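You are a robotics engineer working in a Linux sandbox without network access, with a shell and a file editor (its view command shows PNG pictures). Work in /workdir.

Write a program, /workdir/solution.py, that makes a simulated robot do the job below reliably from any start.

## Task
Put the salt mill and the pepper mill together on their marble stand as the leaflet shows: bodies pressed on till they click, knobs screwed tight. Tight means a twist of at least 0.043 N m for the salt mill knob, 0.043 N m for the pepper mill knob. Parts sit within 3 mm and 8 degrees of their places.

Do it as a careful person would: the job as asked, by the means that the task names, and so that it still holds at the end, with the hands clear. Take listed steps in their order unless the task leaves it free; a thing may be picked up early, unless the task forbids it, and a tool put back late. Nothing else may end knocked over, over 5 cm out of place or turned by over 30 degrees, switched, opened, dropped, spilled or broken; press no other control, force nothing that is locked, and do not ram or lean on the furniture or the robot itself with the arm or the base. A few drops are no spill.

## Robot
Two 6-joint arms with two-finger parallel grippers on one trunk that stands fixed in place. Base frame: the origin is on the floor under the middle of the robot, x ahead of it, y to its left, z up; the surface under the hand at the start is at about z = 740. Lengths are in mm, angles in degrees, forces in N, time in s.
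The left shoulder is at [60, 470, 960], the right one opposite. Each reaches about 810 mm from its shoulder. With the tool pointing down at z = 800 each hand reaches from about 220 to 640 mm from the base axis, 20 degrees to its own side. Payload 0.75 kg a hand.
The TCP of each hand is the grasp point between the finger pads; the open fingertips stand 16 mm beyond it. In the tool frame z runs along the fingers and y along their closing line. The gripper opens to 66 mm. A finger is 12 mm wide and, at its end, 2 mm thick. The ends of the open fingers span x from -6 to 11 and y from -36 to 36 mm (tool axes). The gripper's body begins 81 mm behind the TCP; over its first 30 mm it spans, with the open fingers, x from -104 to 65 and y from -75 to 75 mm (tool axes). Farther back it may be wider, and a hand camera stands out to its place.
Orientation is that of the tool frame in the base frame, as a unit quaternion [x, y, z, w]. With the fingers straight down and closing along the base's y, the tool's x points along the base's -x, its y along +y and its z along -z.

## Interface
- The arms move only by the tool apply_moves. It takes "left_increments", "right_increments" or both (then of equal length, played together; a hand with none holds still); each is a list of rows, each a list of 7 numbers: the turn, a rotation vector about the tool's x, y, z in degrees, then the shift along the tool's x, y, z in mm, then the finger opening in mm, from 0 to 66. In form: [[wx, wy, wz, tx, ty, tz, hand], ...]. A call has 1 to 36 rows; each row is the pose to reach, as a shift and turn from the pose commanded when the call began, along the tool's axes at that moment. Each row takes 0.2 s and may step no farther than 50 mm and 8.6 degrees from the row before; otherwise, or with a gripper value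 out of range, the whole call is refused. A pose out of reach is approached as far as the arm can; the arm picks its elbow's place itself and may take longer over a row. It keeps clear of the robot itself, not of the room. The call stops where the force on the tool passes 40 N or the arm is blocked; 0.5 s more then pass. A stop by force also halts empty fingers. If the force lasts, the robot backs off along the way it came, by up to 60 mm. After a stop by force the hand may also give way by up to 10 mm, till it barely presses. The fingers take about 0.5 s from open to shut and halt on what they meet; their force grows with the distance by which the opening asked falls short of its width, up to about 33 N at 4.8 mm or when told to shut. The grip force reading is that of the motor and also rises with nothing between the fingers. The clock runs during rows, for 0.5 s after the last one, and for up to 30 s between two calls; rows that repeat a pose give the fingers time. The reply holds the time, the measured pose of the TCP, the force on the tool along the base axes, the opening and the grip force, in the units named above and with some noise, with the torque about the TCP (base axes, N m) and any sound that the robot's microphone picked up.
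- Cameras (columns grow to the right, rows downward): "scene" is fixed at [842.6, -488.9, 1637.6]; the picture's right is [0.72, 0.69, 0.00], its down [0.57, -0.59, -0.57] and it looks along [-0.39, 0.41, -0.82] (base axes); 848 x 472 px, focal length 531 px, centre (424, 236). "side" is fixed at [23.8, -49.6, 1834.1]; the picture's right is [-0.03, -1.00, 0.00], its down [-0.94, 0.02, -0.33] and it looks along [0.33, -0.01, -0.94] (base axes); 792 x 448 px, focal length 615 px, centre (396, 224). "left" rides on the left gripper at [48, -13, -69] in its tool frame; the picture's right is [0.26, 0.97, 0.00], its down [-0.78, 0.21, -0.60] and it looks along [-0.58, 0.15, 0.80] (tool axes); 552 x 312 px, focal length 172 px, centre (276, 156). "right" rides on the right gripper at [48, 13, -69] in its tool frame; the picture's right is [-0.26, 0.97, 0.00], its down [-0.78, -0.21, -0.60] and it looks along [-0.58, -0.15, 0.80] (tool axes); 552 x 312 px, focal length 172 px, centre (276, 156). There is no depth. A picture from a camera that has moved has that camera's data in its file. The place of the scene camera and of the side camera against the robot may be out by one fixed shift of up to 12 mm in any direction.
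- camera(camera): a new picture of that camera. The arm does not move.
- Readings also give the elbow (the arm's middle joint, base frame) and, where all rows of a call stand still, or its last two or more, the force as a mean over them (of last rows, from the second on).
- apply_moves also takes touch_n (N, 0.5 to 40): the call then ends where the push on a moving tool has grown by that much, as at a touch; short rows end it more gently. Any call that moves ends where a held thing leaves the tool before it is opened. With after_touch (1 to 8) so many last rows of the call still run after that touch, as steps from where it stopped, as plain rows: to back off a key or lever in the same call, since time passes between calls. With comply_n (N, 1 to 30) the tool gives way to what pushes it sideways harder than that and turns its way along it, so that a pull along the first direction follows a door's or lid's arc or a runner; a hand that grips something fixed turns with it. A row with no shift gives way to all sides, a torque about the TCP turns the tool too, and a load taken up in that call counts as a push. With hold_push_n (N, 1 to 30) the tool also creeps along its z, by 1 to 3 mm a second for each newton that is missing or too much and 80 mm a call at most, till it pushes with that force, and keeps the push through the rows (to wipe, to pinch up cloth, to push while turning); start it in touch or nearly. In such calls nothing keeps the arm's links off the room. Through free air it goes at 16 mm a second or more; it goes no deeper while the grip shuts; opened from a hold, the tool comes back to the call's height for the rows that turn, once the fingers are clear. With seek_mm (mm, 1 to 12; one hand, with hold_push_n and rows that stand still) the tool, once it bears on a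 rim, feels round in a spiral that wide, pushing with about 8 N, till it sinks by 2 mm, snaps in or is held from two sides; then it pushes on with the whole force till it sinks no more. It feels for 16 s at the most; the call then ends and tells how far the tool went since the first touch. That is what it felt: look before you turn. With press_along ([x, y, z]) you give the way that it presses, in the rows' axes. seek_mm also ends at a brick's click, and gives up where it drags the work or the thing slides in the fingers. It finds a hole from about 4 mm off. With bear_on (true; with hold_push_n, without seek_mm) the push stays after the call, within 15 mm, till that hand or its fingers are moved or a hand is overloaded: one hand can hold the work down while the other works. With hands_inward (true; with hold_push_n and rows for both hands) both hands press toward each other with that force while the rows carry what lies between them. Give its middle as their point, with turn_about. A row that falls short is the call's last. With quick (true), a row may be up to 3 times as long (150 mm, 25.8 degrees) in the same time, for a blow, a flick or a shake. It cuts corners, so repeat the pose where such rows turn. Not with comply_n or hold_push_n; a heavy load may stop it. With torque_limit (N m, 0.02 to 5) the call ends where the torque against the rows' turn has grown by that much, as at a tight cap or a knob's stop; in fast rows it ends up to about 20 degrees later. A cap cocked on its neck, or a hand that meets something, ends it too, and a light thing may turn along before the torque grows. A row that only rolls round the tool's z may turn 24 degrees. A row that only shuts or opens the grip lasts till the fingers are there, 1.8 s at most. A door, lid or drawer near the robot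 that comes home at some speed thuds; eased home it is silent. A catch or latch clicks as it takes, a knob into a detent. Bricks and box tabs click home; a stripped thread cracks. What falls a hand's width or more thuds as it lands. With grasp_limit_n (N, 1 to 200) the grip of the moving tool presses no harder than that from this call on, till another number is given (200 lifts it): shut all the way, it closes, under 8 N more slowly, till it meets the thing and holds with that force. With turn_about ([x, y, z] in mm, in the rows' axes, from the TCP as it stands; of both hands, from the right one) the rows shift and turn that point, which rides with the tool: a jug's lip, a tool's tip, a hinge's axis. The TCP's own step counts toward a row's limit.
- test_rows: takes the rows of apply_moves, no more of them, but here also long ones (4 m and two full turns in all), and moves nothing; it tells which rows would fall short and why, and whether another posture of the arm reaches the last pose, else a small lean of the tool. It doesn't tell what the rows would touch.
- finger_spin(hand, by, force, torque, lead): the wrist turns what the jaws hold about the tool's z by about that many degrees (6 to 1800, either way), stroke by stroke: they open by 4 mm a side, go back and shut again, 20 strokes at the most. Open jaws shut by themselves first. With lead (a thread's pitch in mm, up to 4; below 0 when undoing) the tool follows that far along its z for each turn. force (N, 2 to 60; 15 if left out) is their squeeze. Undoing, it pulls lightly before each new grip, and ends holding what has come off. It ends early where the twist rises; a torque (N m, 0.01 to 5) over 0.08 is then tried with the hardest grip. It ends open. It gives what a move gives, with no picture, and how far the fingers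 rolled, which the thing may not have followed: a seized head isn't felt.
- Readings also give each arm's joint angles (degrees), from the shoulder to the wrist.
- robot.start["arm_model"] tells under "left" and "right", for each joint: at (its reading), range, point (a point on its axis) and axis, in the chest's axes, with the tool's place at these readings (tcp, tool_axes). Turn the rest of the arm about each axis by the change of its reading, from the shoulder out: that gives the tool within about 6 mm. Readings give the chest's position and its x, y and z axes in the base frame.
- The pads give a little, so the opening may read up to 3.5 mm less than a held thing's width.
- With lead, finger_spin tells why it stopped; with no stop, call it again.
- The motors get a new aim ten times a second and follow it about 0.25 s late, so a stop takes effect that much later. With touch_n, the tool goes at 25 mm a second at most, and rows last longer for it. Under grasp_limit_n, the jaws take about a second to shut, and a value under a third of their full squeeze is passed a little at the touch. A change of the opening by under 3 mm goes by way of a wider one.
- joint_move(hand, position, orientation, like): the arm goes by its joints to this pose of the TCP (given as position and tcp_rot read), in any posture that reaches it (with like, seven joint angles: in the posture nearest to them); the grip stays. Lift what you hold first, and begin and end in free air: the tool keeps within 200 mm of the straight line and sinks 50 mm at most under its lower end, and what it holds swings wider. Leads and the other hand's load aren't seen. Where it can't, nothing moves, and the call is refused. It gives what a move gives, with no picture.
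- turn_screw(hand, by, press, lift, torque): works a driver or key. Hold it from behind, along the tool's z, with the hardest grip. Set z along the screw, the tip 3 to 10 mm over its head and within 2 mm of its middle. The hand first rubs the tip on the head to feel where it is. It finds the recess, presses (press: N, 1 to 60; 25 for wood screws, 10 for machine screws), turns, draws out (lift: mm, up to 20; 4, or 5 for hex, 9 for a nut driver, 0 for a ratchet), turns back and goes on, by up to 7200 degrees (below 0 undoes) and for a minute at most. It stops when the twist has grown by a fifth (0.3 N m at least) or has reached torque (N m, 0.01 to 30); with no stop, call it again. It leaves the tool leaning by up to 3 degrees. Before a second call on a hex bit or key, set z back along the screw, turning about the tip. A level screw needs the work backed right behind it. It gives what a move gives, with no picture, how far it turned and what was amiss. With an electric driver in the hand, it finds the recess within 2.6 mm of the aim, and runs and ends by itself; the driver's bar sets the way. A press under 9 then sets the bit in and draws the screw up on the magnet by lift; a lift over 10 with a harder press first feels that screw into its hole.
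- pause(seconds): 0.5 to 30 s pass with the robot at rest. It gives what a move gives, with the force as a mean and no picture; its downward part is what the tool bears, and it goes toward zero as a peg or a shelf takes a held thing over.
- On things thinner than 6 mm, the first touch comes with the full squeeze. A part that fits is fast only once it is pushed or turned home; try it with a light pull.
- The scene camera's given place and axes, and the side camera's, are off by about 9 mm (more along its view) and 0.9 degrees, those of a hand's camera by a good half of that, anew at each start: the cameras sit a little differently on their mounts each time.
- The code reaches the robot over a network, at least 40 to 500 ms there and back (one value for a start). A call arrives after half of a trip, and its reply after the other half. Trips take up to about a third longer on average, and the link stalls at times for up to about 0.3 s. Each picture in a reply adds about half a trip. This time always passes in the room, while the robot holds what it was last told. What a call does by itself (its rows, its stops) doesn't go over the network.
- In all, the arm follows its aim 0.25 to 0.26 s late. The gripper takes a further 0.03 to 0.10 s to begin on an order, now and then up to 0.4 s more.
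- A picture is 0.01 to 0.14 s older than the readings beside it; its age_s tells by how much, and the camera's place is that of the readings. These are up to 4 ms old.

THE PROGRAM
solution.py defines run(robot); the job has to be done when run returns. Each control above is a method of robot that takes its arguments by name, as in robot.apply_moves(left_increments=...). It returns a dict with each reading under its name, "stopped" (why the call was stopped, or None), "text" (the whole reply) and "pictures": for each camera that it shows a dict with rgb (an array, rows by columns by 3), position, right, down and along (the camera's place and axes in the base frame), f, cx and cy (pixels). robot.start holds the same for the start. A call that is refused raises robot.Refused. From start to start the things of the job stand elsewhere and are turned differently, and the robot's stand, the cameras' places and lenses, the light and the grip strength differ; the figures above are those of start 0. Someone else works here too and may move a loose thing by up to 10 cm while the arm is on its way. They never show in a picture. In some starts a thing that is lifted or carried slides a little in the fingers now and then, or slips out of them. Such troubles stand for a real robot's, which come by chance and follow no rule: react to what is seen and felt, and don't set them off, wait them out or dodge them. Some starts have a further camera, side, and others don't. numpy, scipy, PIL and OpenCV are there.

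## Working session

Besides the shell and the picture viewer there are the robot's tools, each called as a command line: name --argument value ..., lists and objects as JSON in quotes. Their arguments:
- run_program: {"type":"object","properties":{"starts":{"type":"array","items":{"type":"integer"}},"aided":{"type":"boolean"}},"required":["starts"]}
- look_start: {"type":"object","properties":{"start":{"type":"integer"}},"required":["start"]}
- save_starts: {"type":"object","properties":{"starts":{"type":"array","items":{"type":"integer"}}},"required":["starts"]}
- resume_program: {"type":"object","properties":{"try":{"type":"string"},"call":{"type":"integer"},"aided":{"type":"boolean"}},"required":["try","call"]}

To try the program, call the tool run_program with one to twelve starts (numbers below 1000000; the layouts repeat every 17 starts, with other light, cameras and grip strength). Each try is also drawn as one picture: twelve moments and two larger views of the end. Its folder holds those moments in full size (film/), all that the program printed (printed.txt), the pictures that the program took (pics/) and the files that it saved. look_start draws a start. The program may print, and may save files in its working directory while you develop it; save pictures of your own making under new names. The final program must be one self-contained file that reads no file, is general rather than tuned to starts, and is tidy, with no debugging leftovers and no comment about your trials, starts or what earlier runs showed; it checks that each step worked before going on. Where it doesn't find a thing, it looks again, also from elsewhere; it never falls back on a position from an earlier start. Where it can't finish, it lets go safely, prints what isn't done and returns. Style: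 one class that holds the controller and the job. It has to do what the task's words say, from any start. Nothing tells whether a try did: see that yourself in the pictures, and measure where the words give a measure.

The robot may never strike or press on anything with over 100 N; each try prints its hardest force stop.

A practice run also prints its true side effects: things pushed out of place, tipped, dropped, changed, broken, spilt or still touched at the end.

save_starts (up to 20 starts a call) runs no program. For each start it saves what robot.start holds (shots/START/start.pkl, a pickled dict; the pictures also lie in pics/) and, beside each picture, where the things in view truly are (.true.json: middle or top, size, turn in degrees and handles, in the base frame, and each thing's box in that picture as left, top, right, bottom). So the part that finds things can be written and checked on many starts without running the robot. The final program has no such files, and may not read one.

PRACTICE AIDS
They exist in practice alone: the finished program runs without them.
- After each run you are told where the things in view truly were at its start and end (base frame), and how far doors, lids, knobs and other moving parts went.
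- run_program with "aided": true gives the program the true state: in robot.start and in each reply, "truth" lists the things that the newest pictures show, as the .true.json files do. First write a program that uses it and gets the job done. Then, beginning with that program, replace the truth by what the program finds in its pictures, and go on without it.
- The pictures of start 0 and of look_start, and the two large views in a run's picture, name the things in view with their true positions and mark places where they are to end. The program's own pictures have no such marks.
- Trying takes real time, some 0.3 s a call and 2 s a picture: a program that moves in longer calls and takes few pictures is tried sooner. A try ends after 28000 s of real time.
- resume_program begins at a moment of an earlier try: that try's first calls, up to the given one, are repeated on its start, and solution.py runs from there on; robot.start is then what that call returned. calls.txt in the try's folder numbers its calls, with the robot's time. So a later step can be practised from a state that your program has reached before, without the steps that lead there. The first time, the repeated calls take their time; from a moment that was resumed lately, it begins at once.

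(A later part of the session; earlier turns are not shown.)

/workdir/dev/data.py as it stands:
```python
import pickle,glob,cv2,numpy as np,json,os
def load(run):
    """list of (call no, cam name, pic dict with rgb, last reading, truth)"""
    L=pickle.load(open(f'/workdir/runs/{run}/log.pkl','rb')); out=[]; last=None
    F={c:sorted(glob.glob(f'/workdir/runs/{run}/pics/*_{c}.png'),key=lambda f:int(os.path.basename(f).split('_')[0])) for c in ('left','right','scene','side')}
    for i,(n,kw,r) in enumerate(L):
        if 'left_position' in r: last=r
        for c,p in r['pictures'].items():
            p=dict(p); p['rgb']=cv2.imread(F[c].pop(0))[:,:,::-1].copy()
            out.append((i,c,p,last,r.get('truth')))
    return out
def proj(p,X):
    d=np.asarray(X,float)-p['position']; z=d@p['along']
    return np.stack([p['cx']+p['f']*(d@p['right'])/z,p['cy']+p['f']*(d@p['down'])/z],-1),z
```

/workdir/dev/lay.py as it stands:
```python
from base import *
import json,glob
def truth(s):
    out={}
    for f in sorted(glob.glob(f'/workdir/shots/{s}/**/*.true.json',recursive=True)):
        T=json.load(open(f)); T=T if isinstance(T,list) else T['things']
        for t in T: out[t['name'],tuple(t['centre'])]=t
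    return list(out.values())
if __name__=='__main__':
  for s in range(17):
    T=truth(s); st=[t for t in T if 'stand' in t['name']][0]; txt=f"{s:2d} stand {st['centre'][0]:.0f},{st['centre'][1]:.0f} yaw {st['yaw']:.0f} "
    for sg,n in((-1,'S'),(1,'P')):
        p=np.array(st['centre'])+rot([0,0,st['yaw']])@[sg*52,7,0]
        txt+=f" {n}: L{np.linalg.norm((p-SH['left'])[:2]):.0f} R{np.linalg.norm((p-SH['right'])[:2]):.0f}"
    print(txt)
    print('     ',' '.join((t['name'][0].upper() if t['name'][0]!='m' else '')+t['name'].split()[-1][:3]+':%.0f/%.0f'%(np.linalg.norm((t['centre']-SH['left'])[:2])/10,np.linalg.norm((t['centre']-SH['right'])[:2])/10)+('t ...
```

```bash
cd /workdir/dev; cat src/b_shape.py
```

```text
# ---------------------------------------------------------------- shapes

def lathe(section):
    """A round solid, from its half section (radius, height), listed counter-clockwise."""
    corners = np.array(section, float)
    sides = np.roll(corners, -1, 0) - corners
    normals = unit(sides[:, ::-1] * [1, -1])
    before = np.roll(normals, 1, 0)
    bends = np.arctan2(before[:, 0] * normals[:, 1] - before[:, 1] * normals[:, 0], (before * normals).sum(1))
    radius, height = corners.max(0)
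    cells = np.zeros((int(height * 4) + 17, int(radius * 4) + 9), np.uint8)
    filled = np.where(corners[:, :1] > 0, corners, corners - [2, 0])
    cv2.fillPoly(cells, [np.round((filled * 4 + [0, 8]) * 16).astype(np.int32)], 1, shift=4)
    return Record(corners=corners, sides=sides, normals=normals, before=before, bends=bends / RAD,
                  radius=radius, height=height, core=cv2.erode(cells, np.ones((3, 3))) > 0,
                  husk=cv2.dilate(cells, np.ones((7, 7))) > 0)


def within(cells, points):
    """Which points lie in the cells of a round solid's section."""
    radius = np.minimum(np.hypot(points[..., 0], points[..., 1]) * 4 + 0.5, cells.shape[1] - 1)
    height = np.clip(points[..., 2] * 4 + 8.5, 0, cells.shape[0] - 1)
    return cells[height.astype(int), radius.astype(int)]


def lathe_outline(solid, eye, gap):
    """Points on the rims and flanks that an eye sees of a round solid; their tangents and normals."""
    off, bearing = np.hypot(eye[0], eye[1]) + 1e-6, np.arctan2(eye[1], eye[0])
    radius, height = solid.corners.T
    counts = np.where(radius > 0, np.maximum(np.round(np.pi * radius / gap), 3) * 2, 0).astype(int)
    rim, angle = spread_out(counts)
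    sight = np.c_[off * np.cos(2 * np.pi * angle) - radius[rim], eye[2] - height[rim]]
    first, second = (solid.before[rim] * sight).sum(1) > 0, (solid.normals[rim] * sight).sum(1) > 0
    seen = (first != second) & (solid.bends[rim] > 0) | first & second & (np.abs(solid.bends[rim]) > 50)
    rim, angle = rim[seen], 2 * np.pi * angle[seen] + bearing

    rise = eye[2] - height
    cosine = (solid.normals[:, 0] * radius - solid.normals[:, 1] * rise) / (solid.normals[:, 0] * off + 1e-9)
    length = np.abs(solid.sides[:, 1] * off - solid.sides[:, 0] * rise * cosine) / np.hypot(off, rise)
    grazed = (solid.normals[:, 0] > 1e-3) & (np.abs(cosine) < 1)
    flank, share = spread_out(np.where(grazed, np.round(length / gap), 0).astype(int))
    half = np.arccos(cosine[flank])
    flank, share = np.tile(flank, 2), np.tile(share, 2)

    angle = np.r_[angle, bearing + half, bearing - half]
    cos, sin = np.cos(angle), np.sin(angle)
    points, tangents, normals = (np.c_[flat[:, 0] * cos, flat[:, 0] * sin, flat[:, 1]] for flat in (
        np.r_[solid.corners[rim], solid.corners[flank] + share[:, None] * solid.sides[flank]],
        solid.sides[np.r_[rim, flank]], np.r_[solid.before[rim] + solid.normals[rim], solid.normals[flank]]))
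    tangents[:len(rim)] = np.c_[-sin, cos, 0 * cos][:len(rim)]
    steps = RAY_STEPS[RAY_STEPS < max(2 * solid.radius, solid.height)]
    hidden = within(solid.core, points[:, None] + unit(eye - points)[:, None] * steps[:, None]).any(1)
    return np.stack([points, unit(tangents), normals])[:, ~hidden]


def spread_out(counts):
    """For so many evenly spaced points on each of some curves: the curve and the share of its length."""
    which = np.repeat(np.arange(len(counts)), counts)
    return which, (np.arange(len(which)) - (np.cumsum(counts) - counts)[which] + 0.5) / counts[which]


def shape(solids=(), lines=(), box=None):
    """Round solids, each with its place; straight edges; and a bounding box.

    An edge is its start, its end, the way out of the shape, and the way that an eye must lie to see it.
    """
    lines = np.array(lines, float).reshape(-1, 4, 3)
    ends = lines[:, :2].reshape(-1, 3)
    return Record(solids=solids, lines=lines, box=box, hulls=[ends], middle=ends.mean(0),
                  size=norm(ends - ends.mean(0)).max())


def part(*section):
    """A shape that is one round solid. Its girth is the outer radius at each height."""
    solid = lathe(section)
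    heights = np.arange(0.25, solid.height, 0.5)
    radii = np.array([np.nonzero(solid.husk[int(4 * z + 8)])[0].max() / 4 - 0.75 for z in heights])
    levels = np.unique(solid.corners[:, 1])
    circle = about(2, np.arange(0, 360, 20))[:, :, 0]
    hulls = [np.concatenate([circle * np.interp(z + inward, heights, radii) + UP * z for z, inward in ((low, 1), (high, -1))])
             for low, high in zip(levels, levels[1:])]
    return Record(solids=[(np.zeros(3), solid)], lines=np.zeros((0, 4, 3)), box=None, hulls=hulls,
                  radius=solid.radius, height=solid.height, girth=(heights, radii),
                  middle=UP * solid.height / 2, size=np.hypot(solid.radius, solid.height / 2))


def plate(length, width, depth, corner, solids=()):
    """A slab below the origin, with rounded corners."""
    half, lines = np.array([length, width, 0]) / 2, []
    for out in np.array([[1, 0, 0], [0, 1, 0], [-1, 0, 0], [0, -1, 0]]):
        along = np.cross(UP, out) * (half - corner)
        ends = np.array([out * half - along, out * half + along])
        lines += [[*ends, out + UP, UP], [*(ends - UP * depth), out - UP, out - 0.3 * UP]]
    return shape(solids, lines, np.array([-half - UP * depth, half]))


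def outline(form, eye, gap):
    """Points on the edges that an eye sees of a shape, their tangents and their normals."""
    start, end, outward, facing = np.moveaxis(form.lines, 1, 0)
    seen = ((eye - start) * facing).sum(1) >= 0
    line, share = spread_out(seen * np.minimum(norm(end - start) / gap, 30).astype(int))
    pieces = [np.stack([start[line] + share[:, None] * (end - start)[line], unit(end - start)[line], outward[line]])]
    for place, solid in form.solids:
        pieces.append(lathe_outline(solid, eye - place, gap))
        pieces[-1][0] += place
    return np.concatenate(pieces, 1)


def blocks(solid, eye, points):
    """Which points a round solid hides from an eye, all in the solid's axes."""
    rays, far = unit(eye - points), norm(eye - points)
    middle, size = UP * solid.height / 2, np.hypot(solid.radius, solid.height / 2) + 1
    nearest = ((middle - points) * rays).sum(1)
    hidden = (norm(points + nearest[:, None] * rays - middle) < size) & (nearest > -size)
    if hidden.any():
        steps = nearest[hidden, None] + np.arange(-size, size, 1.8)
        inside = within(solid.husk, points[hidden, None] + steps[..., None] * rays[hidden, None])
        hidden[hidden] = (inside & (steps > 3) & (steps < far[hidden, None])).any(1)
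    return hidden


def loft(*levels):
    """Corners of a convex piece of the gripper, from rectangles (z, x from, x to, y from, y to)."""
    return np.array([(x, y, z) for z, *spans in levels for x in spans[:2] for y in spans[2:]], float)


def both_fingers(points, opening):
    """Points of the finger on the +y side, measured from its tip's inner face, for both fingers."""
    return [(points + [0, opening / 2, 0]) * [1, sign, 1] for sign in (1, -1)]


def finger_shape(opening):
    ends = both_fingers(FINGER_EDGES[:, :2], opening)
    return shape(lines=[np.concatenate([end, FINGER_EDGES[:, 2:] * [1, sign, 1]], 1)
                        for end, sign in zip(ends, (1, -1))])


FINGER_EDGES = np.array([[(9.99, 2.48, 14.59), (16.6, 15.91, -17.55), (1, 1, 0.5), (0, 0, 0)],
                         [(8.0, 0.01, 15.64), (0.0, 0.04, 15.47), (0, -1, 1), (0, 0, 0)],
                         [(-1.08, 0.43, 11.7), (-20.68, 5.79, -41.38), (-1, -1, 0.3), (0, 0, 0)]])
FINGER = [loft((15.6, -0.5, 10, 0, 2.3), (-38, -20, 21, 5.4, 24)),
          loft((-38, -20, 21, 5.4, 24), (-48, -24, 30, 6.3, 25)),
          loft((-48, -24, 30, 6.3, 25), (-58, -24, 28, 7.3, 26)),
          loft((-58, -24, 22, 7.3, 26), (-72, -22, 22, 8, 27))]
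PALM = [loft((-72, -20, 27, -76, 76), (-97, -20, 27, -76, 76)),
        loft((-84, -37, 10, -22, 22), (-130, -65, 30, -30, 30)),
        loft((-88, -106, -65, -24, 24), (-132, -115, -65, -24, 24)),
        loft((-62, 40, 65, -26, 26), (-94, 30, 65, -26, 26)),
        loft((-130, -34, 34, -34, 34), (-225, -34, 34, -34, 34))]
RAY_STEPS = np.array([1, 2, 3, 4.5, 6, 8, 10, 12, 14.5, 17, 20, 23, 26, 30, 34, 38, 43, 48, 54, 60, 68, 76, 86, 96])

SHAPES = {
    "foot": part((0, 0), (27, 0), (27, 12), (20.4, 12), (20.4, 18), (17.5, 18), (17.5, 9.4), (3.1, 9.4), (3.1, 2), (0, 2)),
    "shaft": part((0, 0), (2.5, 0), (2.5, 7), (11.6, 7), (6.4, 21.5), (3.7, 21.5), (3.7, 137), (2.3, 139), (2.3, 155), (0, 155)),
    "ring": part((12.7, 0), (17, 0), (17, 18), (12.7, 18)),
    "spring": part((4.8, 0), (6.1, 0), (6.1, 22), (4.8, 22)),
    "body": part((21, 0), (26.5, 0), (26.6, 12), (25.6, 22), (23.4, 35), (21.4, 48), (21.3, 58), (22.1, 68), (23.7, 79),
                 (25.3, 88), (24.4, 100), (13.6, 100), (13.6, 30), (21, 20)),
    "bush": part((4.3, 0), (13.5, 0), (13.5, 7), (19, 7), (19, 16), (4.3, 16)),
    "top": part((3.7, 0), (22.3, 0), (23.7, 8), (25.6, 16), (25.3, 20), (24.1, 25.4), (21.2, 29.5), (15.1, 32.7), (8, 34), (3.7, 34)),
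    "knob": part((0, 0), (7, 0), (8.4, 1.5), (8.4, 15), (5.5, 19), (0, 19)),
}
SEATS = {"salt": np.array([-52.0, 6.5, 0.0]), "pepper": np.array([52.0, 6.5, 0.0])}
SEAT_RIM = lathe([(28, 2), (30.5, 2), (30.5, 5), (28, 5)])
SHAPES["stand"] = plate(200, 100, 18, 4, [(place, SEAT_RIM) for place in SEATS.values()])
SHAPES["board"] = plate(270, 240, 12, 14)
TABLE, BOARD_TOP, STAND_TOP = 740.0, 752.0, 758.0


# ---------------------------------------------------------------- pictures

def new_view(picture, rgb=None):
    """A picture as logarithmic brightness and colour, with a field of its edges' directions."""
    rgb = picture["rgb"] if rgb is None else rgb
    mix = np.array([[1 / 3, 1 / 3, 1 / 3], [1, -1, 0], [0.5, 0.5, -1]], np.float32) * np.float32([[1], [0.8], [0.6]])
    image = cv2.GaussianBlur(np.log(rgb.astype(np.float32) + 25) @ mix.T, (0, 0), 0.6)
    dx, dy = cv2.Sobel(image, cv2.CV_32F, 1, 0) / 8, cv2.Sobel(image, cv2.CV_32F, 0, 1) / 8
    xx, xy, yy = (cv2.GaussianBlur((a * b).sum(2), (0, 0), 0.6) for a, b in ((dx, dx), (dx, dy), (dy, dy)))
    noise = float(np.sqrt(np.percentile((xx + yy)[:200:2, ::2], 35)))
    field = np.dstack([xx - yy, 2 * xy]) / (xx + yy + (4 * noise) ** 2)[..., None]
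    return Record(rgb=rgb, image=image, noise=noise, field=field, focal=float(picture["f"]),
                  centre=np.float32([picture["cx"], picture["cy"]]) - 0.5,
                  cover=np.full(image.shape[:2], np.inf, np.float32))


def project(view, points):
    """Pixels of points given in the camera's axes."""
    return view.centre + points[..., :2] * (view.focal / np.maximum(points[..., 2:], 3.0))


def lookup(image, pixels):
    """An image's values at pixels; zero outside it."""
    flat = np.ascontiguousarray(pixels.reshape(-1, pixels.shape[-2], 2), np.float32)
    values = cv2.remap(image, flat, None, cv2.INTER_LINEAR, borderMode=cv2.BORDER_CONSTANT)
    return values.reshape(pixels.shape[:-1] + image.shape[2:])


def edges_of(view, form, local, spacing=2.5):
    """The edges that a shape with this pose in the camera's axes should make in a view."""
    middle = apply(local, form.middle)
    gap = spacing * max(middle[2], 60) / view.focal
    own, tangents, normals = outline(form, invert(local)[:3, 3], gap)
    points = apply(local, own)
    pixels = project(view, points)
    across = unit(project(view, points + 0.1 * tangents @ local[:3, :3].T) - pixels)[:, ::-1] * [1, -1]
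    outward = project(view, points + 0.1 * normals @ local[:3, :3].T) - pixels
    across *= np.where((outward * across).sum(1) < 0, -1, 1)[:, None]
    return Record(own=own, points=points, pixels=pixels, across=across)


def keep(edges, chosen):
    return Record(**{name: values[chosen] for name, values in vars(edges).items()})


def in_sight(view, pixels, depth):
    """Which pixels lie in the picture with no gripper in front of that depth."""
    height, width = view.cover.shape
    column, row = np.moveaxis(np.round(np.clip(pixels, 0, [width - 1, height - 1])).astype(int), -1, 0)
    inside = (column > 1) & (row > 1) & (column < width - 2) & (row < height - 2)
    return inside & (view.cover[row, column] > depth)


def point_rates(edges, local):
    """How the edges' points move before the camera with a small step of their shape (points, 3, 6)."""
    shifts = np.broadcast_to(local[:3, :3], (len(edges.own), 3, 3))
    return np.concatenate([shifts, np.cross(edges.own[:, None], shifts) * RAD], 2)


def pixel_rates(view, points, rates):
    """The same for their pixels (points, 2, 6)."""
    depth = points[:, 2, None, None]
    return (rates[:, :2] - points[:, :2, None] / depth * rates[:, 2:]) * view.focal / depth


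def doubled(across):
    """Directions in the form of a view's field, which is the same for opposite ones."""
    return np.stack([across[..., 0] ** 2 - across[..., 1] ** 2, 2 * across[..., 0] * across[..., 1]], -1)


def agreement(field, pixels, codes):
    """How well a field matches the edges' directions at their pixels."""
    values = lookup(field, pixels)
    return values[..., 0] * codes[..., 0] + values[..., 1] * codes[..., 1]


def best_step(view, field, points, codes, rates, spread, random):
    """Searches the likely steps of a shape for the one at which its edges match a field best."""
    sizes, axes = np.linalg.eigh(spread)
    root = axes * np.sqrt(np.maximum(sizes, 0))
    every = slice(None, None, 1 + len(codes) // 90)
    moves, points, codes = rates[every] @ root, points[every], codes[every]
    shifts = pixel_rates(view, points, moves).reshape(-1, 6)
    effect, ways = np.linalg.eigh(shifts.T @ shifts / len(points))
    effect = np.sqrt(np.maximum(effect, 1e-9))
    tries, blur = np.zeros((1, 6)), max(effect[-1] / 3, 0.7)
    scale, count = 1.3 * (effect > 0.3), 1500 if effect[-1] > 2 else 300
    while True:
        around = random.standard_normal((len(tries), count // len(tries), 6)) * scale @ ways.T
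        tries = np.r_[tries, (tries[:, None] + around).reshape(-1, 6)]
        soft = cv2.GaussianBlur(field, (0, 0), blur) if blur > 0.8 else field
        pixels = project(view, points + (tries @ moves.reshape(-1, 6).T).reshape(len(tries), -1, 3))
        match = agreement(soft, pixels, codes).mean(1)
        score = match / max(match.max(), 0.02) - 0.012 * (tries ** 2).sum(1)
        tries = tries[np.argsort(-score)[:10]]
        if blur < 0.5:
            return root @ tries[0]
        scale, blur, count = np.minimum(1.2 * blur / effect, 0.6) * (effect > 0.3), blur / 1.6, 500


def find_edges(view, edges, window):
    """How far across each expected edge the picture's edge lies, and how clear that is."""
    reach = np.arange(-window - 1, window + 1.01, 0.5)
    along = edges.across[:, ::-1] * [1, -1]
    strip = lookup(view.image, edges.pixels[:, None, None] + along[:, None, None] * np.array([-1.2, 0, 1.2])[:, None, None]
                   + edges.across[:, None, None] * reach[:, None])
    change = strip[:, :, 2:] - strip[:, :, :-2]
    slope, reach = norm(change.mean(1)), reach[2:-2]
    peaks = (slope[:, 1:-1] >= slope[:, 2:]) & (slope[:, 1:-1] > slope[:, :-2])
    worth = peaks * slope[:, 1:-1] / (slope[:, 1:-1] + 4 * view.noise) * np.exp(-(reach / window) ** 2)
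    best, each = worth.argmax(1), np.arange(len(worth))
    low, top, high = (slope[each, best + i] for i in range(3))
    offsets = reach[best] + 0.25 * (low - high) / np.minimum(low - 2 * top + high, -1e-9)
    turned = agreement(view.field, (edges.pixels + edges.across * reach[best, None])[None], doubled(edges.across))[0]
    return np.clip(offsets, -window, window), (worth[each, best] > 0) * np.clip(1.3 * turned, 0, 1)


def weigh_edges(rates, across, offsets, weights):
    """Information on a shape's step from its edges' offsets, allowing for errors that edges share."""
    rows = np.c_[rates, across, np.ones(len(rates))]
    weights = weights / (0.3 ** 2 * max(1, weights.sum() / 30))
    information, pull = rows.T @ (rows * weights[:, None]), rows.T @ (weights * offsets)
    shared = information[:6, 6:] @ np.linalg.inv(information[6:, 6:] + np.diag([0.12 ** -2] * 2 + [0.2 ** -2]))
    return information[:6, :6] - shared @ information[6:, :6], pull[:6] - shared @ pull[6:]


AREA = np.array([[200, 760], [-660, 660]])


class Unfinished(Exception):
    """A step of the job could not be done."""
```

```bash
cd /workdir/dev; cat src/c_core.py src/d_move.py
```

```text
class MillJob:
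    """Controller and job."""

    def __init__(self, robot):
        self.robot = robot
        self.nodes, self.things, self.sounds = [], [], []
        self.cov = np.zeros((0, 0))
        self.random = np.random.default_rng(0)
        self.arms = [self.new_arm(side, robot.start) for side in SHOULDERS]
        self.read(robot.start)

    # ------------------------------------------------------------ the filter

    def new_node(self, kind, parent, local, spread, **more):
        """Adds a frame whose place in its parent is known as well as the spread says."""
        size = len(self.cov)
        self.cov = np.pad(self.cov, (0, 6))
        self.cov[size:, size:] = np.diag(np.square(spread))
        node = Record(kind=kind, parent=parent, local=local, at=slice(size, size + 6), **more)
        self.nodes.append(node)
        return node

    def new_arm(self, side, reply):
        arm = self.new_node("arm", None, None, JOINT_SPREAD, side=side, offsets=np.zeros(6), held=None,
                            play=np.zeros((2, 6)), opening=reply[side + "_grip_width"])
        read = self.read_pose(side, reply)
        arm.joints = solve(side, read, np.sign(reply[side + "_joint angles"][5]))[0]
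        arm.aim = arm.joints.copy()
        arm.tool = self.new_node("tool", arm, np.eye(4), FLEX_SPREAD)
        arm.mount = invert(read) @ camera_pose(reply["pictures"][side])
        arm.camera = self.new_node("camera", arm.tool, arm.mount.copy(), MOUNT_SPREAD)
        return arm

    def frame(self, node):
        """The best guess of a node's true pose."""
        return np.eye(4) if node is None else self.frame(node.parent) @ node.local

    def slope(self, node):
        """How a node's pose, in its own axes, depends on the filter's state."""
        out = np.zeros((6, len(self.cov)))
        if node is None:
            return out
        if node.kind == "arm":
            tool = self.frame(node)
            rates = jacobian(node.side, node.joints + node.offsets, tool[:3, 3])
            out[:, node.at] = np.kron(np.eye(2), tool[:3, :3].T) @ rates
            return out
        out = carry_over(node.local) @ self.slope(node.parent)
        out[:, node.at] += np.eye(6)
        return out

    def relation(self, node, other):
        """A node's pose as seen from another, and how it depends on the state."""
        local = invert(self.frame(other)) @ self.frame(node)
        return local, self.slope(node) - carry_over(local) @ self.slope(other)

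    def absorb(self, slope, information, pull):
        """Takes in a measurement, given in information form."""
        spread = self.cov @ slope.T
        gain = spread @ np.linalg.inv(np.eye(len(slope)) + information @ slope @ spread)
        step = gain @ pull
        self.cov -= gain @ information @ spread.T
        self.cov = (self.cov + self.cov.T) / 2
        for node in self.nodes:
            if node.kind == "arm":
                node.offsets = node.offsets + step[node.at]
                node.local = chain(node.side, node.joints + node.offsets).tool
            else:
                node.local = node.local @ twist(step[node.at])

    def attach(self, node, parent):
        """From now on the node moves with another parent."""
        node.local, slope = self.relation(node, parent)
        node.parent = parent
        self.cov[node.at] = slope @ self.cov
        self.cov[:, node.at] = self.cov @ slope.T

    def reset(self, node, parent, local, spread):
        """Forgets what was known of a node and puts it somewhere."""
        node.parent, node.local = parent, local
        self.cov[node.at] = self.cov[:, node.at] = 0
        self.doubt(node, spread)

    def doubt(self, node, spread, axes=np.eye(3)):
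        """A node may have moved by this much, along and about some axes given in its own."""
        spans = np.kron(np.eye(2), axes) * spread
        self.cov[node.at, node.at] += spans @ spans.T

    # ------------------------------------------------------------ readings

    @staticmethod
    def read_pose(side, reply):
        return pose(reply[side + "_position"], Rotation.from_quat(reply[side + "_tcp_rot"]).as_matrix())

    def read(self, reply):
        for arm in self.arms:
            side = arm.side
            bend = np.copysign(1, reply[side + "_joint angles"][5])
            self.read_joints(arm, solve(side, self.read_pose(side, reply), bend)[0])
            arm.width = reply[side + "_grip_width"]
            arm.force = np.array(reply[side + "_wrist_force"])
            arm.moment = np.array(reply[side + "_moment"])
        return reply

    def read_joints(self, arm, joints):
        """Takes a new reading; what the arm's flex was known to be fades as the posture changes."""
        keep = np.exp(-norm((joints - arm.joints) / FLEX_RANGE))
        arm.joints, arm.local = joints, chain(arm.side, joints + arm.offsets).tool
        arm.tool.local = twist(keep * twist_of(arm.tool.local))
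        self.cov[arm.tool.at] *= keep
        self.cov[:, arm.tool.at] *= keep
        self.doubt(arm.tool, FLEX_SPREAD * np.sqrt(1 - keep ** 2))

    # ------------------------------------------------------------ moving

    def joints_for(self, arm, tool, bend=None):
        """The joint readings at which the tool truly has these poses."""
        bend = np.sign(arm.joints[4] + arm.offsets[4]) if bend is None else bend
        return solve(arm.side, tool @ invert(arm.tool.local), bend)[0] - arm.offsets

    def aims_for(self, arm, path):
        """The commands that make the joints follow a path, in spite of their sag and friction."""
        aims, aim, last = [], arm.aim, arm.joints
        for joints in path:
            rising, falling = joint_lag(arm.side, joints) + arm.play
            moves = np.abs(joints - last) > 0.02
            aim = np.where(moves, joints - np.where(joints > last, rising, falling), aim)
            last = np.where(moves, joints, last)
            aims.append(aim)
        return aims

    def learn_lag(self, arm, before):
        """Corrects the expected lag of each joint that has just moved."""
        for way, sign in enumerate((1, -1)):
            error = arm.joints - arm.aim - joint_lag(arm.side, arm.joints)[way] - arm.play[way]
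            moved = sign * (arm.joints - before) > 0.15
            arm.play[way] = np.clip(arm.play[way] + 0.6 * moved * error, -PLAY_LIMIT, PLAY_LIMIT)

    def command(self, arm, aims, pace=20.0, **options):
        """Sends joint commands as rows that step no farther than the pace."""
        steps, last = [], arm.aim
        for aim in aims:
            ends = chain(arm.side, np.array([last, aim])).tool
            way = twist_of(invert(ends[0]) @ ends[1])
            count = int(max(norm(way[:3]) / pace, norm(way[3:]) / 7.5, np.abs(aim - last).max() / 12)) + 1
            steps += [last + (aim - last) * (i + 1) / count for i in range(count)]
            last = aim
        for first in range(0, len(steps), 36):
            part = np.array(steps[first:first + 36])
            ways = invert(chain(arm.side, arm.aim).tool) @ chain(arm.side, part).tool
            rows = np.c_[turn_of(ways[:, :3, :3]), ways[:, :3, 3], np.full(len(part), arm.opening)]
            reply = self.call("apply_moves", **{arm.side + "_increments": rows.tolist()}, **options)
            arm.aim = arm.joints.copy() if reply["stopped"] else part[-1]
            if reply["stopped"]:
                return reply["stopped"]
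        return None

    def call(self, name, **arguments):
        reply = self.read(getattr(self.robot, name)(**arguments))
        self.sounds += [sound for sound in ("snap", "pop", "thud", "crack") if sound in str(reply.get("heard"))]
        return reply

    def glide(self, arm, *goals, pace=20.0, free=True, **options):
        """Takes the tool through some poses in straight lines."""
        frames, last = [], self.frame(arm.tool)
        for goal in goals:
            way, angle = goal[:3, 3] - last[:3, 3], turn_of(goal[:3, :3] @ last[:3, :3].T)
            count = int(max(norm(way) / (0.9 * pace), norm(angle) / 6)) + 1
            shares = np.arange(1, count + 1)[:, None] / count
            frames += list(pose(last[:3, 3] + shares * way, turn(shares * angle) @ last[:3, :3]))
            last = goal
        path = self.joints_for(arm, np.array(frames))
        before = path[-2] if len(path) > 1 else arm.joints
        start, stopped = arm.joints, self.command(arm, self.aims_for(arm, path), pace, **options)
        if free and not stopped:
            self.learn_lag(arm, np.where((path[-1] - before) * (path[-1] - start) > 0, start, arm.joints))
        return stopped

    def swing(self, arm, joints):
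        """Goes through free air to another posture, each joint turning evenly."""
        before, aim = arm.joints, self.aims_for(arm, [joints])[0]
        tool = chain(arm.side, aim).tool
        like = np.insert((aim - JOINT_ZERO) * JOINT_SIGN[arm.side], 2, 0.0)
        reply = self.call("joint_move", hand=arm.side, position=tool[:3, 3].tolist(), like=like.tolist(),
                          orientation=Rotation.from_matrix(tool[:3, :3]).as_quat().tolist())
        arm.aim = arm.joints.copy() if reply["stopped"] else aim
        if not reply["stopped"]:
            self.learn_lag(arm, before)
        return reply["stopped"]

    def grip(self, arm, opening, force=None):
        """Sets the fingers, with the arm at rest."""
        arm.opening = float(opening)
        self.command(arm, [arm.aim], **({"grasp_limit_n": force} if force else {}))
```

```bash
cd /workdir/dev; cat src/e_see.py; cat off.py wrap.py; cat ../solution.py
```

```text
    # ------------------------------------------------------------ seeing

    def picture(self, arm):
        picture = self.robot.camera(camera=arm.side)["pictures"][arm.side]
        read = camera_pose(picture) @ invert(arm.mount)
        self.read_joints(arm, solve(arm.side, read, np.sign(arm.joints[4]))[0])
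        view = new_view(picture)
        view.arm, view.joints, view.width = arm, arm.joints, arm.width
        self.cover(view, self.arms)
        return view

    def cover(self, view, arms):
        """Notes where grippers stand in a picture, and how far off."""
        view.camera = self.frame(view.arm.camera)
        view.cover[:] = np.inf
        for arm in arms:
            own = arm is view.arm
            pieces = [finger for piece in FINGER for finger in both_fingers(piece, view.width if own else arm.width)]
            for piece in pieces + ([] if own else PALM):
                points = apply(invert(view.camera) @ self.frame(arm.tool), piece)
                if points[:, 2].min() > 5 or own:
                    hull = cv2.convexHull(np.round(project(view, points) * 4).astype(np.int32))
                    layer = cv2.fillConvexPoly(np.zeros(view.cover.shape, np.uint8), hull, 1, shift=2)
                    layer = cv2.polylines(layer, [hull], True, 1, 4, shift=2) > 0
                    view.cover[layer] = np.minimum(view.cover[layer], 0 if own else points[:, 2].mean())

    def visible(self, view, form, local, but=None):
        """The edges of a shape that no gripper and no known thing hides."""
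        edges = edges_of(view, form, local)
        depth = apply(local, form.middle)[2] if form.box is None else edges.points[:, 2]
        edges = keep(edges, in_sight(view, edges.pixels, depth) & (edges.points[:, 2] > 20))
        back, sight = invert(self.frame(view.arm.camera)), apply(local, form.middle)
        for other in self.things:
            if other is not but and other.form.solids and len(edges.own):
                place = back @ self.frame(other)
                middle = apply(place, other.form.middle)
                apart = np.arccos(np.clip(unit(middle) @ unit(sight), -1, 1))
                if apart < 1.3 * (other.form.size / norm(middle) + form.size / norm(sight)):
                    eye, points = invert(place)[:3, 3], apply(invert(place), edges.points)
                    hidden = [blocks(solid, eye - at, points - at) for at, solid in other.form.solids]
                    edges = keep(edges, ~np.any(hidden, 0))
        return edges

    def track(self, view, node, form=None, steps=None, least=0.3):
        """Fits a node's edges to a picture and, if they match, takes that in.

        With steps, an image in which the shape is brighter than its ground, the first search uses that.
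        Gives the match, from 0 to 1, or None if too little of the node is in sight.
        """
        form = form or node.form
        local, slope = self.relation(node, view.arm.camera)
        middle = apply(local, form.middle)
        if middle[2] < 30 or np.any(np.abs(middle[:2]) > middle[2] * view.centre / view.focal + 2 * form.size):
            return None
        edges = self.visible(view, form, local, node)
        if len(edges.own) < 10:
            return None
        spread = slope @ self.cov @ slope.T
        if steps is None:
            field, codes = view.field, doubled(edges.across)
        else:
            field = np.dstack([cv2.Sobel(steps, cv2.CV_32F, 1, 0), cv2.Sobel(steps, cv2.CV_32F, 0, 1)])
            codes = -edges.across
        field = field * (view.cover > middle[2])[..., None]
        step = best_step(view, field, edges.points, codes, point_rates(edges, local), spread, self.random)
        for window in (2.5, 1.5):
            edges = self.visible(view, form, local @ twist(step), node)
            if len(edges.own) < 10:
                return None
            rates = pixel_rates(view, edges.points, point_rates(edges, local @ twist(step)))
            rates = (edges.across[..., None] * rates).sum(1)
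            offsets, weights = find_edges(view, edges, window)
            offsets += rates @ step
            for width in (0.6 * window, 0.4 * window, 0.4 * window):
                trust = weights / (1 + ((offsets - rates @ step) / width) ** 2) ** 2
                information, pull = weigh_edges(rates, edges.across, offsets, trust)
                step = spread @ np.linalg.solve(np.eye(6) + information @ spread, pull)
        match = trust.mean()
        if match > least:
            self.absorb(slope, information, pull)
        return match

    # ------------------------------------------------------------ calibrating

    def new_thing(self, kind, frame, spread, mill=None):
        thing = self.new_node(kind, None, frame, spread, form=SHAPES[kind], mill=mill)
        self.things.append(thing)
        return thing

    def all_of(self, kind):
        return [thing for thing in self.things if thing.kind == kind]

    def revisit(self, views):
        """Goes through earlier pictures, each with its arm as it was then."""
        now = [arm.joints for arm in self.arms]
        for view in views:
            self.read_joints(view.arm, view.joints)
            yield view
            view.camera = self.frame(view.arm.camera)
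        for arm, joints in zip(self.arms, now):
            self.read_joints(arm, joints)

    def find_fingers(self, arm, views):
        """Places a camera on its hand by the fingers, which stay dark where the rest changes."""
        view = new_view({"f": views[0].focal, "cx": views[0].centre[0] + 0.5, "cy": views[0].centre[1] + 0.5},
                        np.sort([view.rgb for view in views], 0)[-3:].mean(0))
        view.arm, view.noise = arm, views[0].noise
        if (self.track(view, arm.tool, finger_shape(views[0].width), -view.image[..., 0], 0.5) or 0) < 0.5:
            raise Unfinished(f"the {arm.side} camera does not show its fingers as expected")

    def on_plane(self, view, height, step):
        """Where a level grid over the work area lies in a picture, and which of its points are seen."""
        x, y = np.meshgrid(*(np.arange(low, high, step) for low, high in AREA), indexing="ij")
        points = apply(invert(view.camera), np.c_[x.ravel(), y.ravel(), np.full(x.size, height)]).reshape(*x.shape, 3)
        pixels = project(view, points)
        return pixels, in_sight(view, pixels, points[..., 2]) & (points[..., 2] > 20) & (norm(points) < 520)

    def find_boards(self, views):
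        """The two boards are the large patches that are redder than the table and as bright."""
        votes, counts = 0, 0.5
        for view in views:
            pixels, seen = self.on_plane(view, BOARD_TOP, 4)
            light, red = np.moveaxis(lookup(view.image, pixels)[..., :2], -1, 0)
            bright = seen & (light > np.percentile(light[seen], 75) - 0.45)
            view.wood = np.clip(view.image[..., 1] - np.percentile(red[bright], 15), 0.04, 0.16)
            votes, counts = votes + (bright & (lookup(view.wood, pixels) > 0.1)), counts + seen
        wood = cv2.morphologyEx((votes / counts > 0.4).astype(np.uint8), cv2.MORPH_OPEN, np.ones((7, 7)))
        for contour in cv2.findContours(wood, cv2.RETR_EXTERNAL, cv2.CHAIN_APPROX_NONE)[0]:
            corners = cv2.boxPoints(cv2.minAreaRect(contour))[:, ::-1] * 4 + AREA[:, 0]
            short, long = sorted(np.diff(corners[:3], axis=0), key=norm)
            if abs(norm(long) - 270) < 55 and abs(norm(short) - 240) < 55:
                frame = pose([*corners.mean(0), BOARD_TOP], about(2, np.arctan2(long[1], long[0]) / RAD))
                self.new_thing("board", frame, [15, 15, 0.2, 0.1, 0.1, 6])

    def calibrate(self, views):
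        """Learns the arms' and cameras' errors from the fingers and the boards."""
        for arm in self.arms:
            self.find_fingers(arm, [view for view in views if view.arm is arm])
        for view in self.revisit(views):
            self.cover(view, [view.arm])
        self.find_boards(views)
        if not self.all_of("board"):
            raise Unfinished("the boards are not in sight")
        pairs = [(view, board) for view in views for board in self.all_of("board")]
        pairs.sort(key=lambda pair: -len(self.visible(pair[0], pair[1].form, invert(pair[0].camera) @ pair[1].local).own))
        for _ in range(2):
            for view, (_, board) in zip(self.revisit([view for view, _ in pairs]), pairs):
                self.track(view, board, steps=view.wood, least=0.35)

    # ------------------------------------------------------------ finding

    def clearance_from(self, thing, points):
        """Distance of points from a thing's box or bounding cylinder; below 0 inside it."""
        own, form = apply(invert(self.frame(thing)), points), thing.form
        if form.box is None:
            out = np.stack([norm(own[..., :2]) - np.interp(own[..., 2], *form.girth),
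                            np.abs(own[..., 2] - form.height / 2) - form.height / 2], -1)
        else:
            out = np.abs(own - form.box.mean(0)) - (form.box[1] - form.box[0]) / 2
        return norm(np.maximum(out, 0)) + np.minimum(out.max(-1), 0)

    def ground(self, places):
        """Height of the surface at some places, and how far each is from a step in it."""
        height, margin = np.full(len(places), TABLE), np.full(len(places), 99.0)
        for slab in self.all_of("board") + self.all_of("stand"):
            frame = self.frame(slab)
            out = (np.abs((places[:, :2] - frame[:2, 3]) @ frame[:2, :2]) - slab.form.box[1, :2]).max(1)
            height[out < 0], margin = frame[2, 3], np.minimum(margin, np.abs(out))
        return height, margin

    def resting(self, form, places, tilts):
        """Poses of a part with its middle over some places, tilted about level axes, on what lies there."""
        axes = turn(np.c_[tilts, np.zeros(len(tilts))])
        sine, cosine = norm(axes[:, :2, 2]), axes[:, 2, 2]
        corners = form.solids[0][1].corners
        lowest = (cosine[:, None] * corners[:, 1] - sine[:, None] * corners[:, 0]).min(1)
        origins = places - axes[:, :2, 2] * form.height / 2
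        foot = origins + np.where((sine < 0.9)[:, None], unit(axes[:, :2, 2]) * form.radius * (sine > 0.1)[:, None],
                                  places - origins)
        return pose(np.c_[origins, self.ground(foot)[0] - lowest], axes)

    def explain(self, views, things):
        """Takes known things out of the pictures, so that the search for others ignores them."""
        for view in views:
            if not hasattr(view, "free"):
                view.free = cv2.erode(np.isinf(view.cover).astype(np.uint8), np.ones((3, 3)), borderValue=0)
            for thing in things:
                local = invert(view.camera) @ self.frame(thing)
                for corners in thing.form.hulls:
                    points = apply(local, corners)
                    if points[:, 2].min() > 10:
                        hull = cv2.convexHull(np.round(project(view, points) * 4).astype(np.int32))
                        cv2.fillConvexPoly(view.free, hull, 0, shift=2)
                        cv2.polylines(view.free, [hull], True, 0, 3, shift=2)
            view.clues = {}

    def unexplained(self, views):
        """A 2 mm map of how far each place is from edges that run every way, as those of a part do."""
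        total, count = 0, 0.5
        for view in views:
            field = view.field * view.free[..., None]
            mixed = cv2.GaussianBlur(norm(field), (0, 0), 2.5) - norm(cv2.GaussianBlur(field, (0, 0), 2.5))
            pixels, seen = self.on_plane(view, BOARD_TOP + 4, 2)
            free = lookup(view.free, pixels) * seen
            total, count = total + lookup(mixed, pixels) * free, count + free
        return 2 * cv2.distanceTransform((total / count < 0.05).astype(np.uint8), cv2.DIST_L2, 3)

    def match(self, views, form, frames, blur):
        """How well a shape's edges show in the pictures at poses close to one another, and how many show."""
        total, count = np.zeros(len(frames)), np.zeros(len(frames))
        typical = frames[norm(frames[:, :3, 3] - frames[:, :3, 3].mean(0)).argmin()]
        for view in views:
            back = invert(view.camera)
            middle = apply(back @ typical, form.middle)
            if middle[2] < 50 or norm(middle) > 480 + form.size or np.any(
                    np.abs(middle[:2]) > middle[2] * view.centre / view.focal + form.size + 30):
                continue
            if blur not in view.clues:
                clues = np.dstack([view.field * view.free[..., None], view.free, view.free]).astype(np.float32)
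                view.clues[blur] = cv2.GaussianBlur(clues, (0, 0), blur) if blur else clues
            edges = edges_of(view, form, back @ typical, 2.5 + 2 * blur)
            points = apply((back @ frames).astype(np.float32), edges.own.astype(np.float32))
            values = lookup(view.clues[blur], project(view, points))
            codes = doubled(edges.across).astype(np.float32)
            total += values[..., 0] @ codes[:, 0] + values[..., 1] @ codes[:, 1]
            count += values[..., 2].sum(1)
        return total / (count + 25 / (1 + blur)), count

    def polish(self, views, form, frames_of, guess, spread, blurs):
        """Improves the numbers that give a pose by trying others around them."""
        for blur in blurs:
            tries = guess + np.r_[0 * guess[None], self.random.standard_normal((120, len(guess))) * spread]
            frames = frames_of(tries)
            match, count = self.match(views, form, frames, blur)
            best = match.argmax()
            guess, spread = tries[best], spread * 0.55
        return Record(form=form, frame=frames[best], guess=guess, match=match[best], count=count[best])

    def candidates(self, views, form, distance, tilts, most):
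        """The best poses of a round part among the places that are still unexplained."""
        step = float(np.clip(form.size / 6, 2.5, 6))
        blur = 1 if step < 4 else 2
        places = np.stack(grid(*(np.arange(low, high - 2, step) for low, high in AREA)), 1)
        cells = ((places - AREA[:, 0]) / 2).astype(int)
        places = places[distance[cells[:, 0], cells[:, 1]] < 0.5 * form.size]
        tiles = np.unique(places // 90, axis=0, return_inverse=True)[1].ravel()
        rows = []
        for tile in np.unique(tiles):
            for tilt in tilts:
                here = places[tiles == tile]
                if 5 < norm(tilt) < 70:
                    here = here[self.ground(here)[1] < form.radius + 2]
                if len(here):
                    guesses = np.c_[here, np.tile(tilt, (len(here), 1))]
                    rows.append(np.c_[guesses, self.match(views, form, self.resting(form, here, guesses[:, 2:]), blur)[0]])
        rows = np.concatenate(rows) if rows else np.zeros((0, 5))
        found = []
        while len(rows) and len(found) < most:
            guess = rows[rows[:, 4].argmax(), :4]
            rows = rows[(norm(rows[:, :2] - guess[:2]) > 0.6 * form.size) | (norm(rows[:, 2:4] - guess[2:]) > 100)]
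            loose = norm(guess[2:]) > 0 or self.ground(guess[None, :2])[1][0] < form.radius
            found.append(self.polish(views, form, lambda tries: self.resting(form, tries[:, :2], tries[:, 2:]), guess,
                                     np.array([0.6 * step] * 2 + [8.0 * loose] * 2), (1, 1, 0, 0)))
        return found

import glob,pickle,sys,time
exec(compile(''.join(open(f).read() for f in sorted(glob.glob('/workdir/dev/src/*.py'))),'mill','exec'))
from data import load
from view import sheet
import lay
np.set_printoptions(precision=2,suppress=True,linewidth=200)
RUNS={s:f'028_start{s+17}' if s<9 else f'029_start{s+17}' for s in range(17)}
class Fake:
    def camera(s,camera): return {'pictures':{camera:s.p}}
def setup(run,cls=None):
    D=load(run); r=Fake(); r.start=dict(D[0][3]); r.start['pictures']={c:p for i,c,p,l,T in D if i==0}
    j=(cls or MillJob)(r); views=[]; TT={}
    for i,c,p,l,T in D:
        for t in T or []: TT[t['name'],tuple(t['centre'])]=t
        if i==0 or l[c+'_grip_width']<60: continue
        j.read(l); r.p=p; views.append(j.picture(j.arms[c=='right']))
    j.truth=list(TT.values()); return j,views
def draw(j,v,things=None,scale=1.5,cam=None):
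    im=cv2.resize((255*(v.rgb[:,:,::-1]/255.)**.7).astype(np.uint8),None,fx=scale,fy=scale,interpolation=cv2.INTER_CUBIC)
    for t in things or j.things:
        loc=invert(v.camera if cam is None else cam)@j.frame(t)
        if apply(loc,t.form.middle)[2]<20: continue
        e=edges_of(v,t.form,loc); e=keep(e,in_sight(v,e.pixels,apply(loc,t.form.middle)[2])) if cam is None else j.visible(v,t.form,loc,t)
        for u in e.pixels: cv2.circle(im,tuple(np.round(((u+.5)*scale-.5)*8).astype(int)),6,(0,255,0),-1,cv2.LINE_AA,3)
    return im
import pickle,time,numpy as np
np.set_printoptions(precision=2,suppress=True,linewidth=200)
class Tap:
    """records calls for offline study"""
    def __init__(s,robot):
        s.r=robot; s.start=robot.start; s.Refused=robot.Refused; s.truth=robot.start.get('truth'); s.n=0
        s.log=[('start',{},s.strip(robot.start))]; s.extra=None
    def strip(s,r):
        d={k:v for k,v in r.items() if k not in('pictures','text')}
        d['pictures']={c:{k:v for k,v in p.items() if k!='rgb'} for c,p in r['pictures'].items()}
        return d
    def __getattr__(s,name):
        def f(**kw):
            r=getattr(s.r,name)(**kw); s.n+=1
            s.log.append((name,kw,s.strip(r)))
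            if 'truth' in r: s.truth=r['truth']
            return r
        return f
    def save(s): pickle.dump(s.log,open('log.pkl','wb'))
import sys; sys.path.insert(0,'/workdir/dev')
exec(''.join(open(f'/workdir/dev/src/{n}.py').read() for n in ('a_geom','c_core','d_move')))
from wrap import *
POSES=[(270,440,0,-20),(340,470,30,-15),(440,450,-10,-15),(500,400,-35,-5),(490,190,-15,0),(420,70,-45,5),(370,160,15,-10),(290,100,-40,-10),(260,200,-5,-25),(340,300,-65,-15)]
def run(robot):
    robot=Tap(robot); j=MillJob(robot); lag=[]
    def go(a,x,y,az,tl,z=965):
        s=1 if a.side=='left' else -1; q0=a.joints
        j.swing(a,j.joints_for(a,pose([x,s*y,z],pointing(s*az,tl)),1)); lag.append((a.side,'swing',q0,a.joints,a.aim))
    try:
        for a in j.arms: go(a,260,470,0,0,1000)
        for a in j.arms:
            for i,p in enumerate(POSES):
                go(a,*p); robot.camera(camera=a.side)
                if i==8:
                    for g in (10,): j.grip(a,g); robot.camera(camera=a.side)
                    j.grip(a,66)
                    for d in ([0,0,40],[15,10,-25],[-8,-5,-8],[3,2,-3]):
                        q0=a.joints; G=shifted(j.frame(a.tool),d); j.glide(a,G); lag.append((a.side,'glide',q0,a.joints,a.aim,j.frame(a.tool)[:3,3]-G[:3,3]))
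            go(a,260,470,0,0,1000)
    finally:
        robot.save(); pickle.dump(lag,open('lag.pkl','wb'))
```

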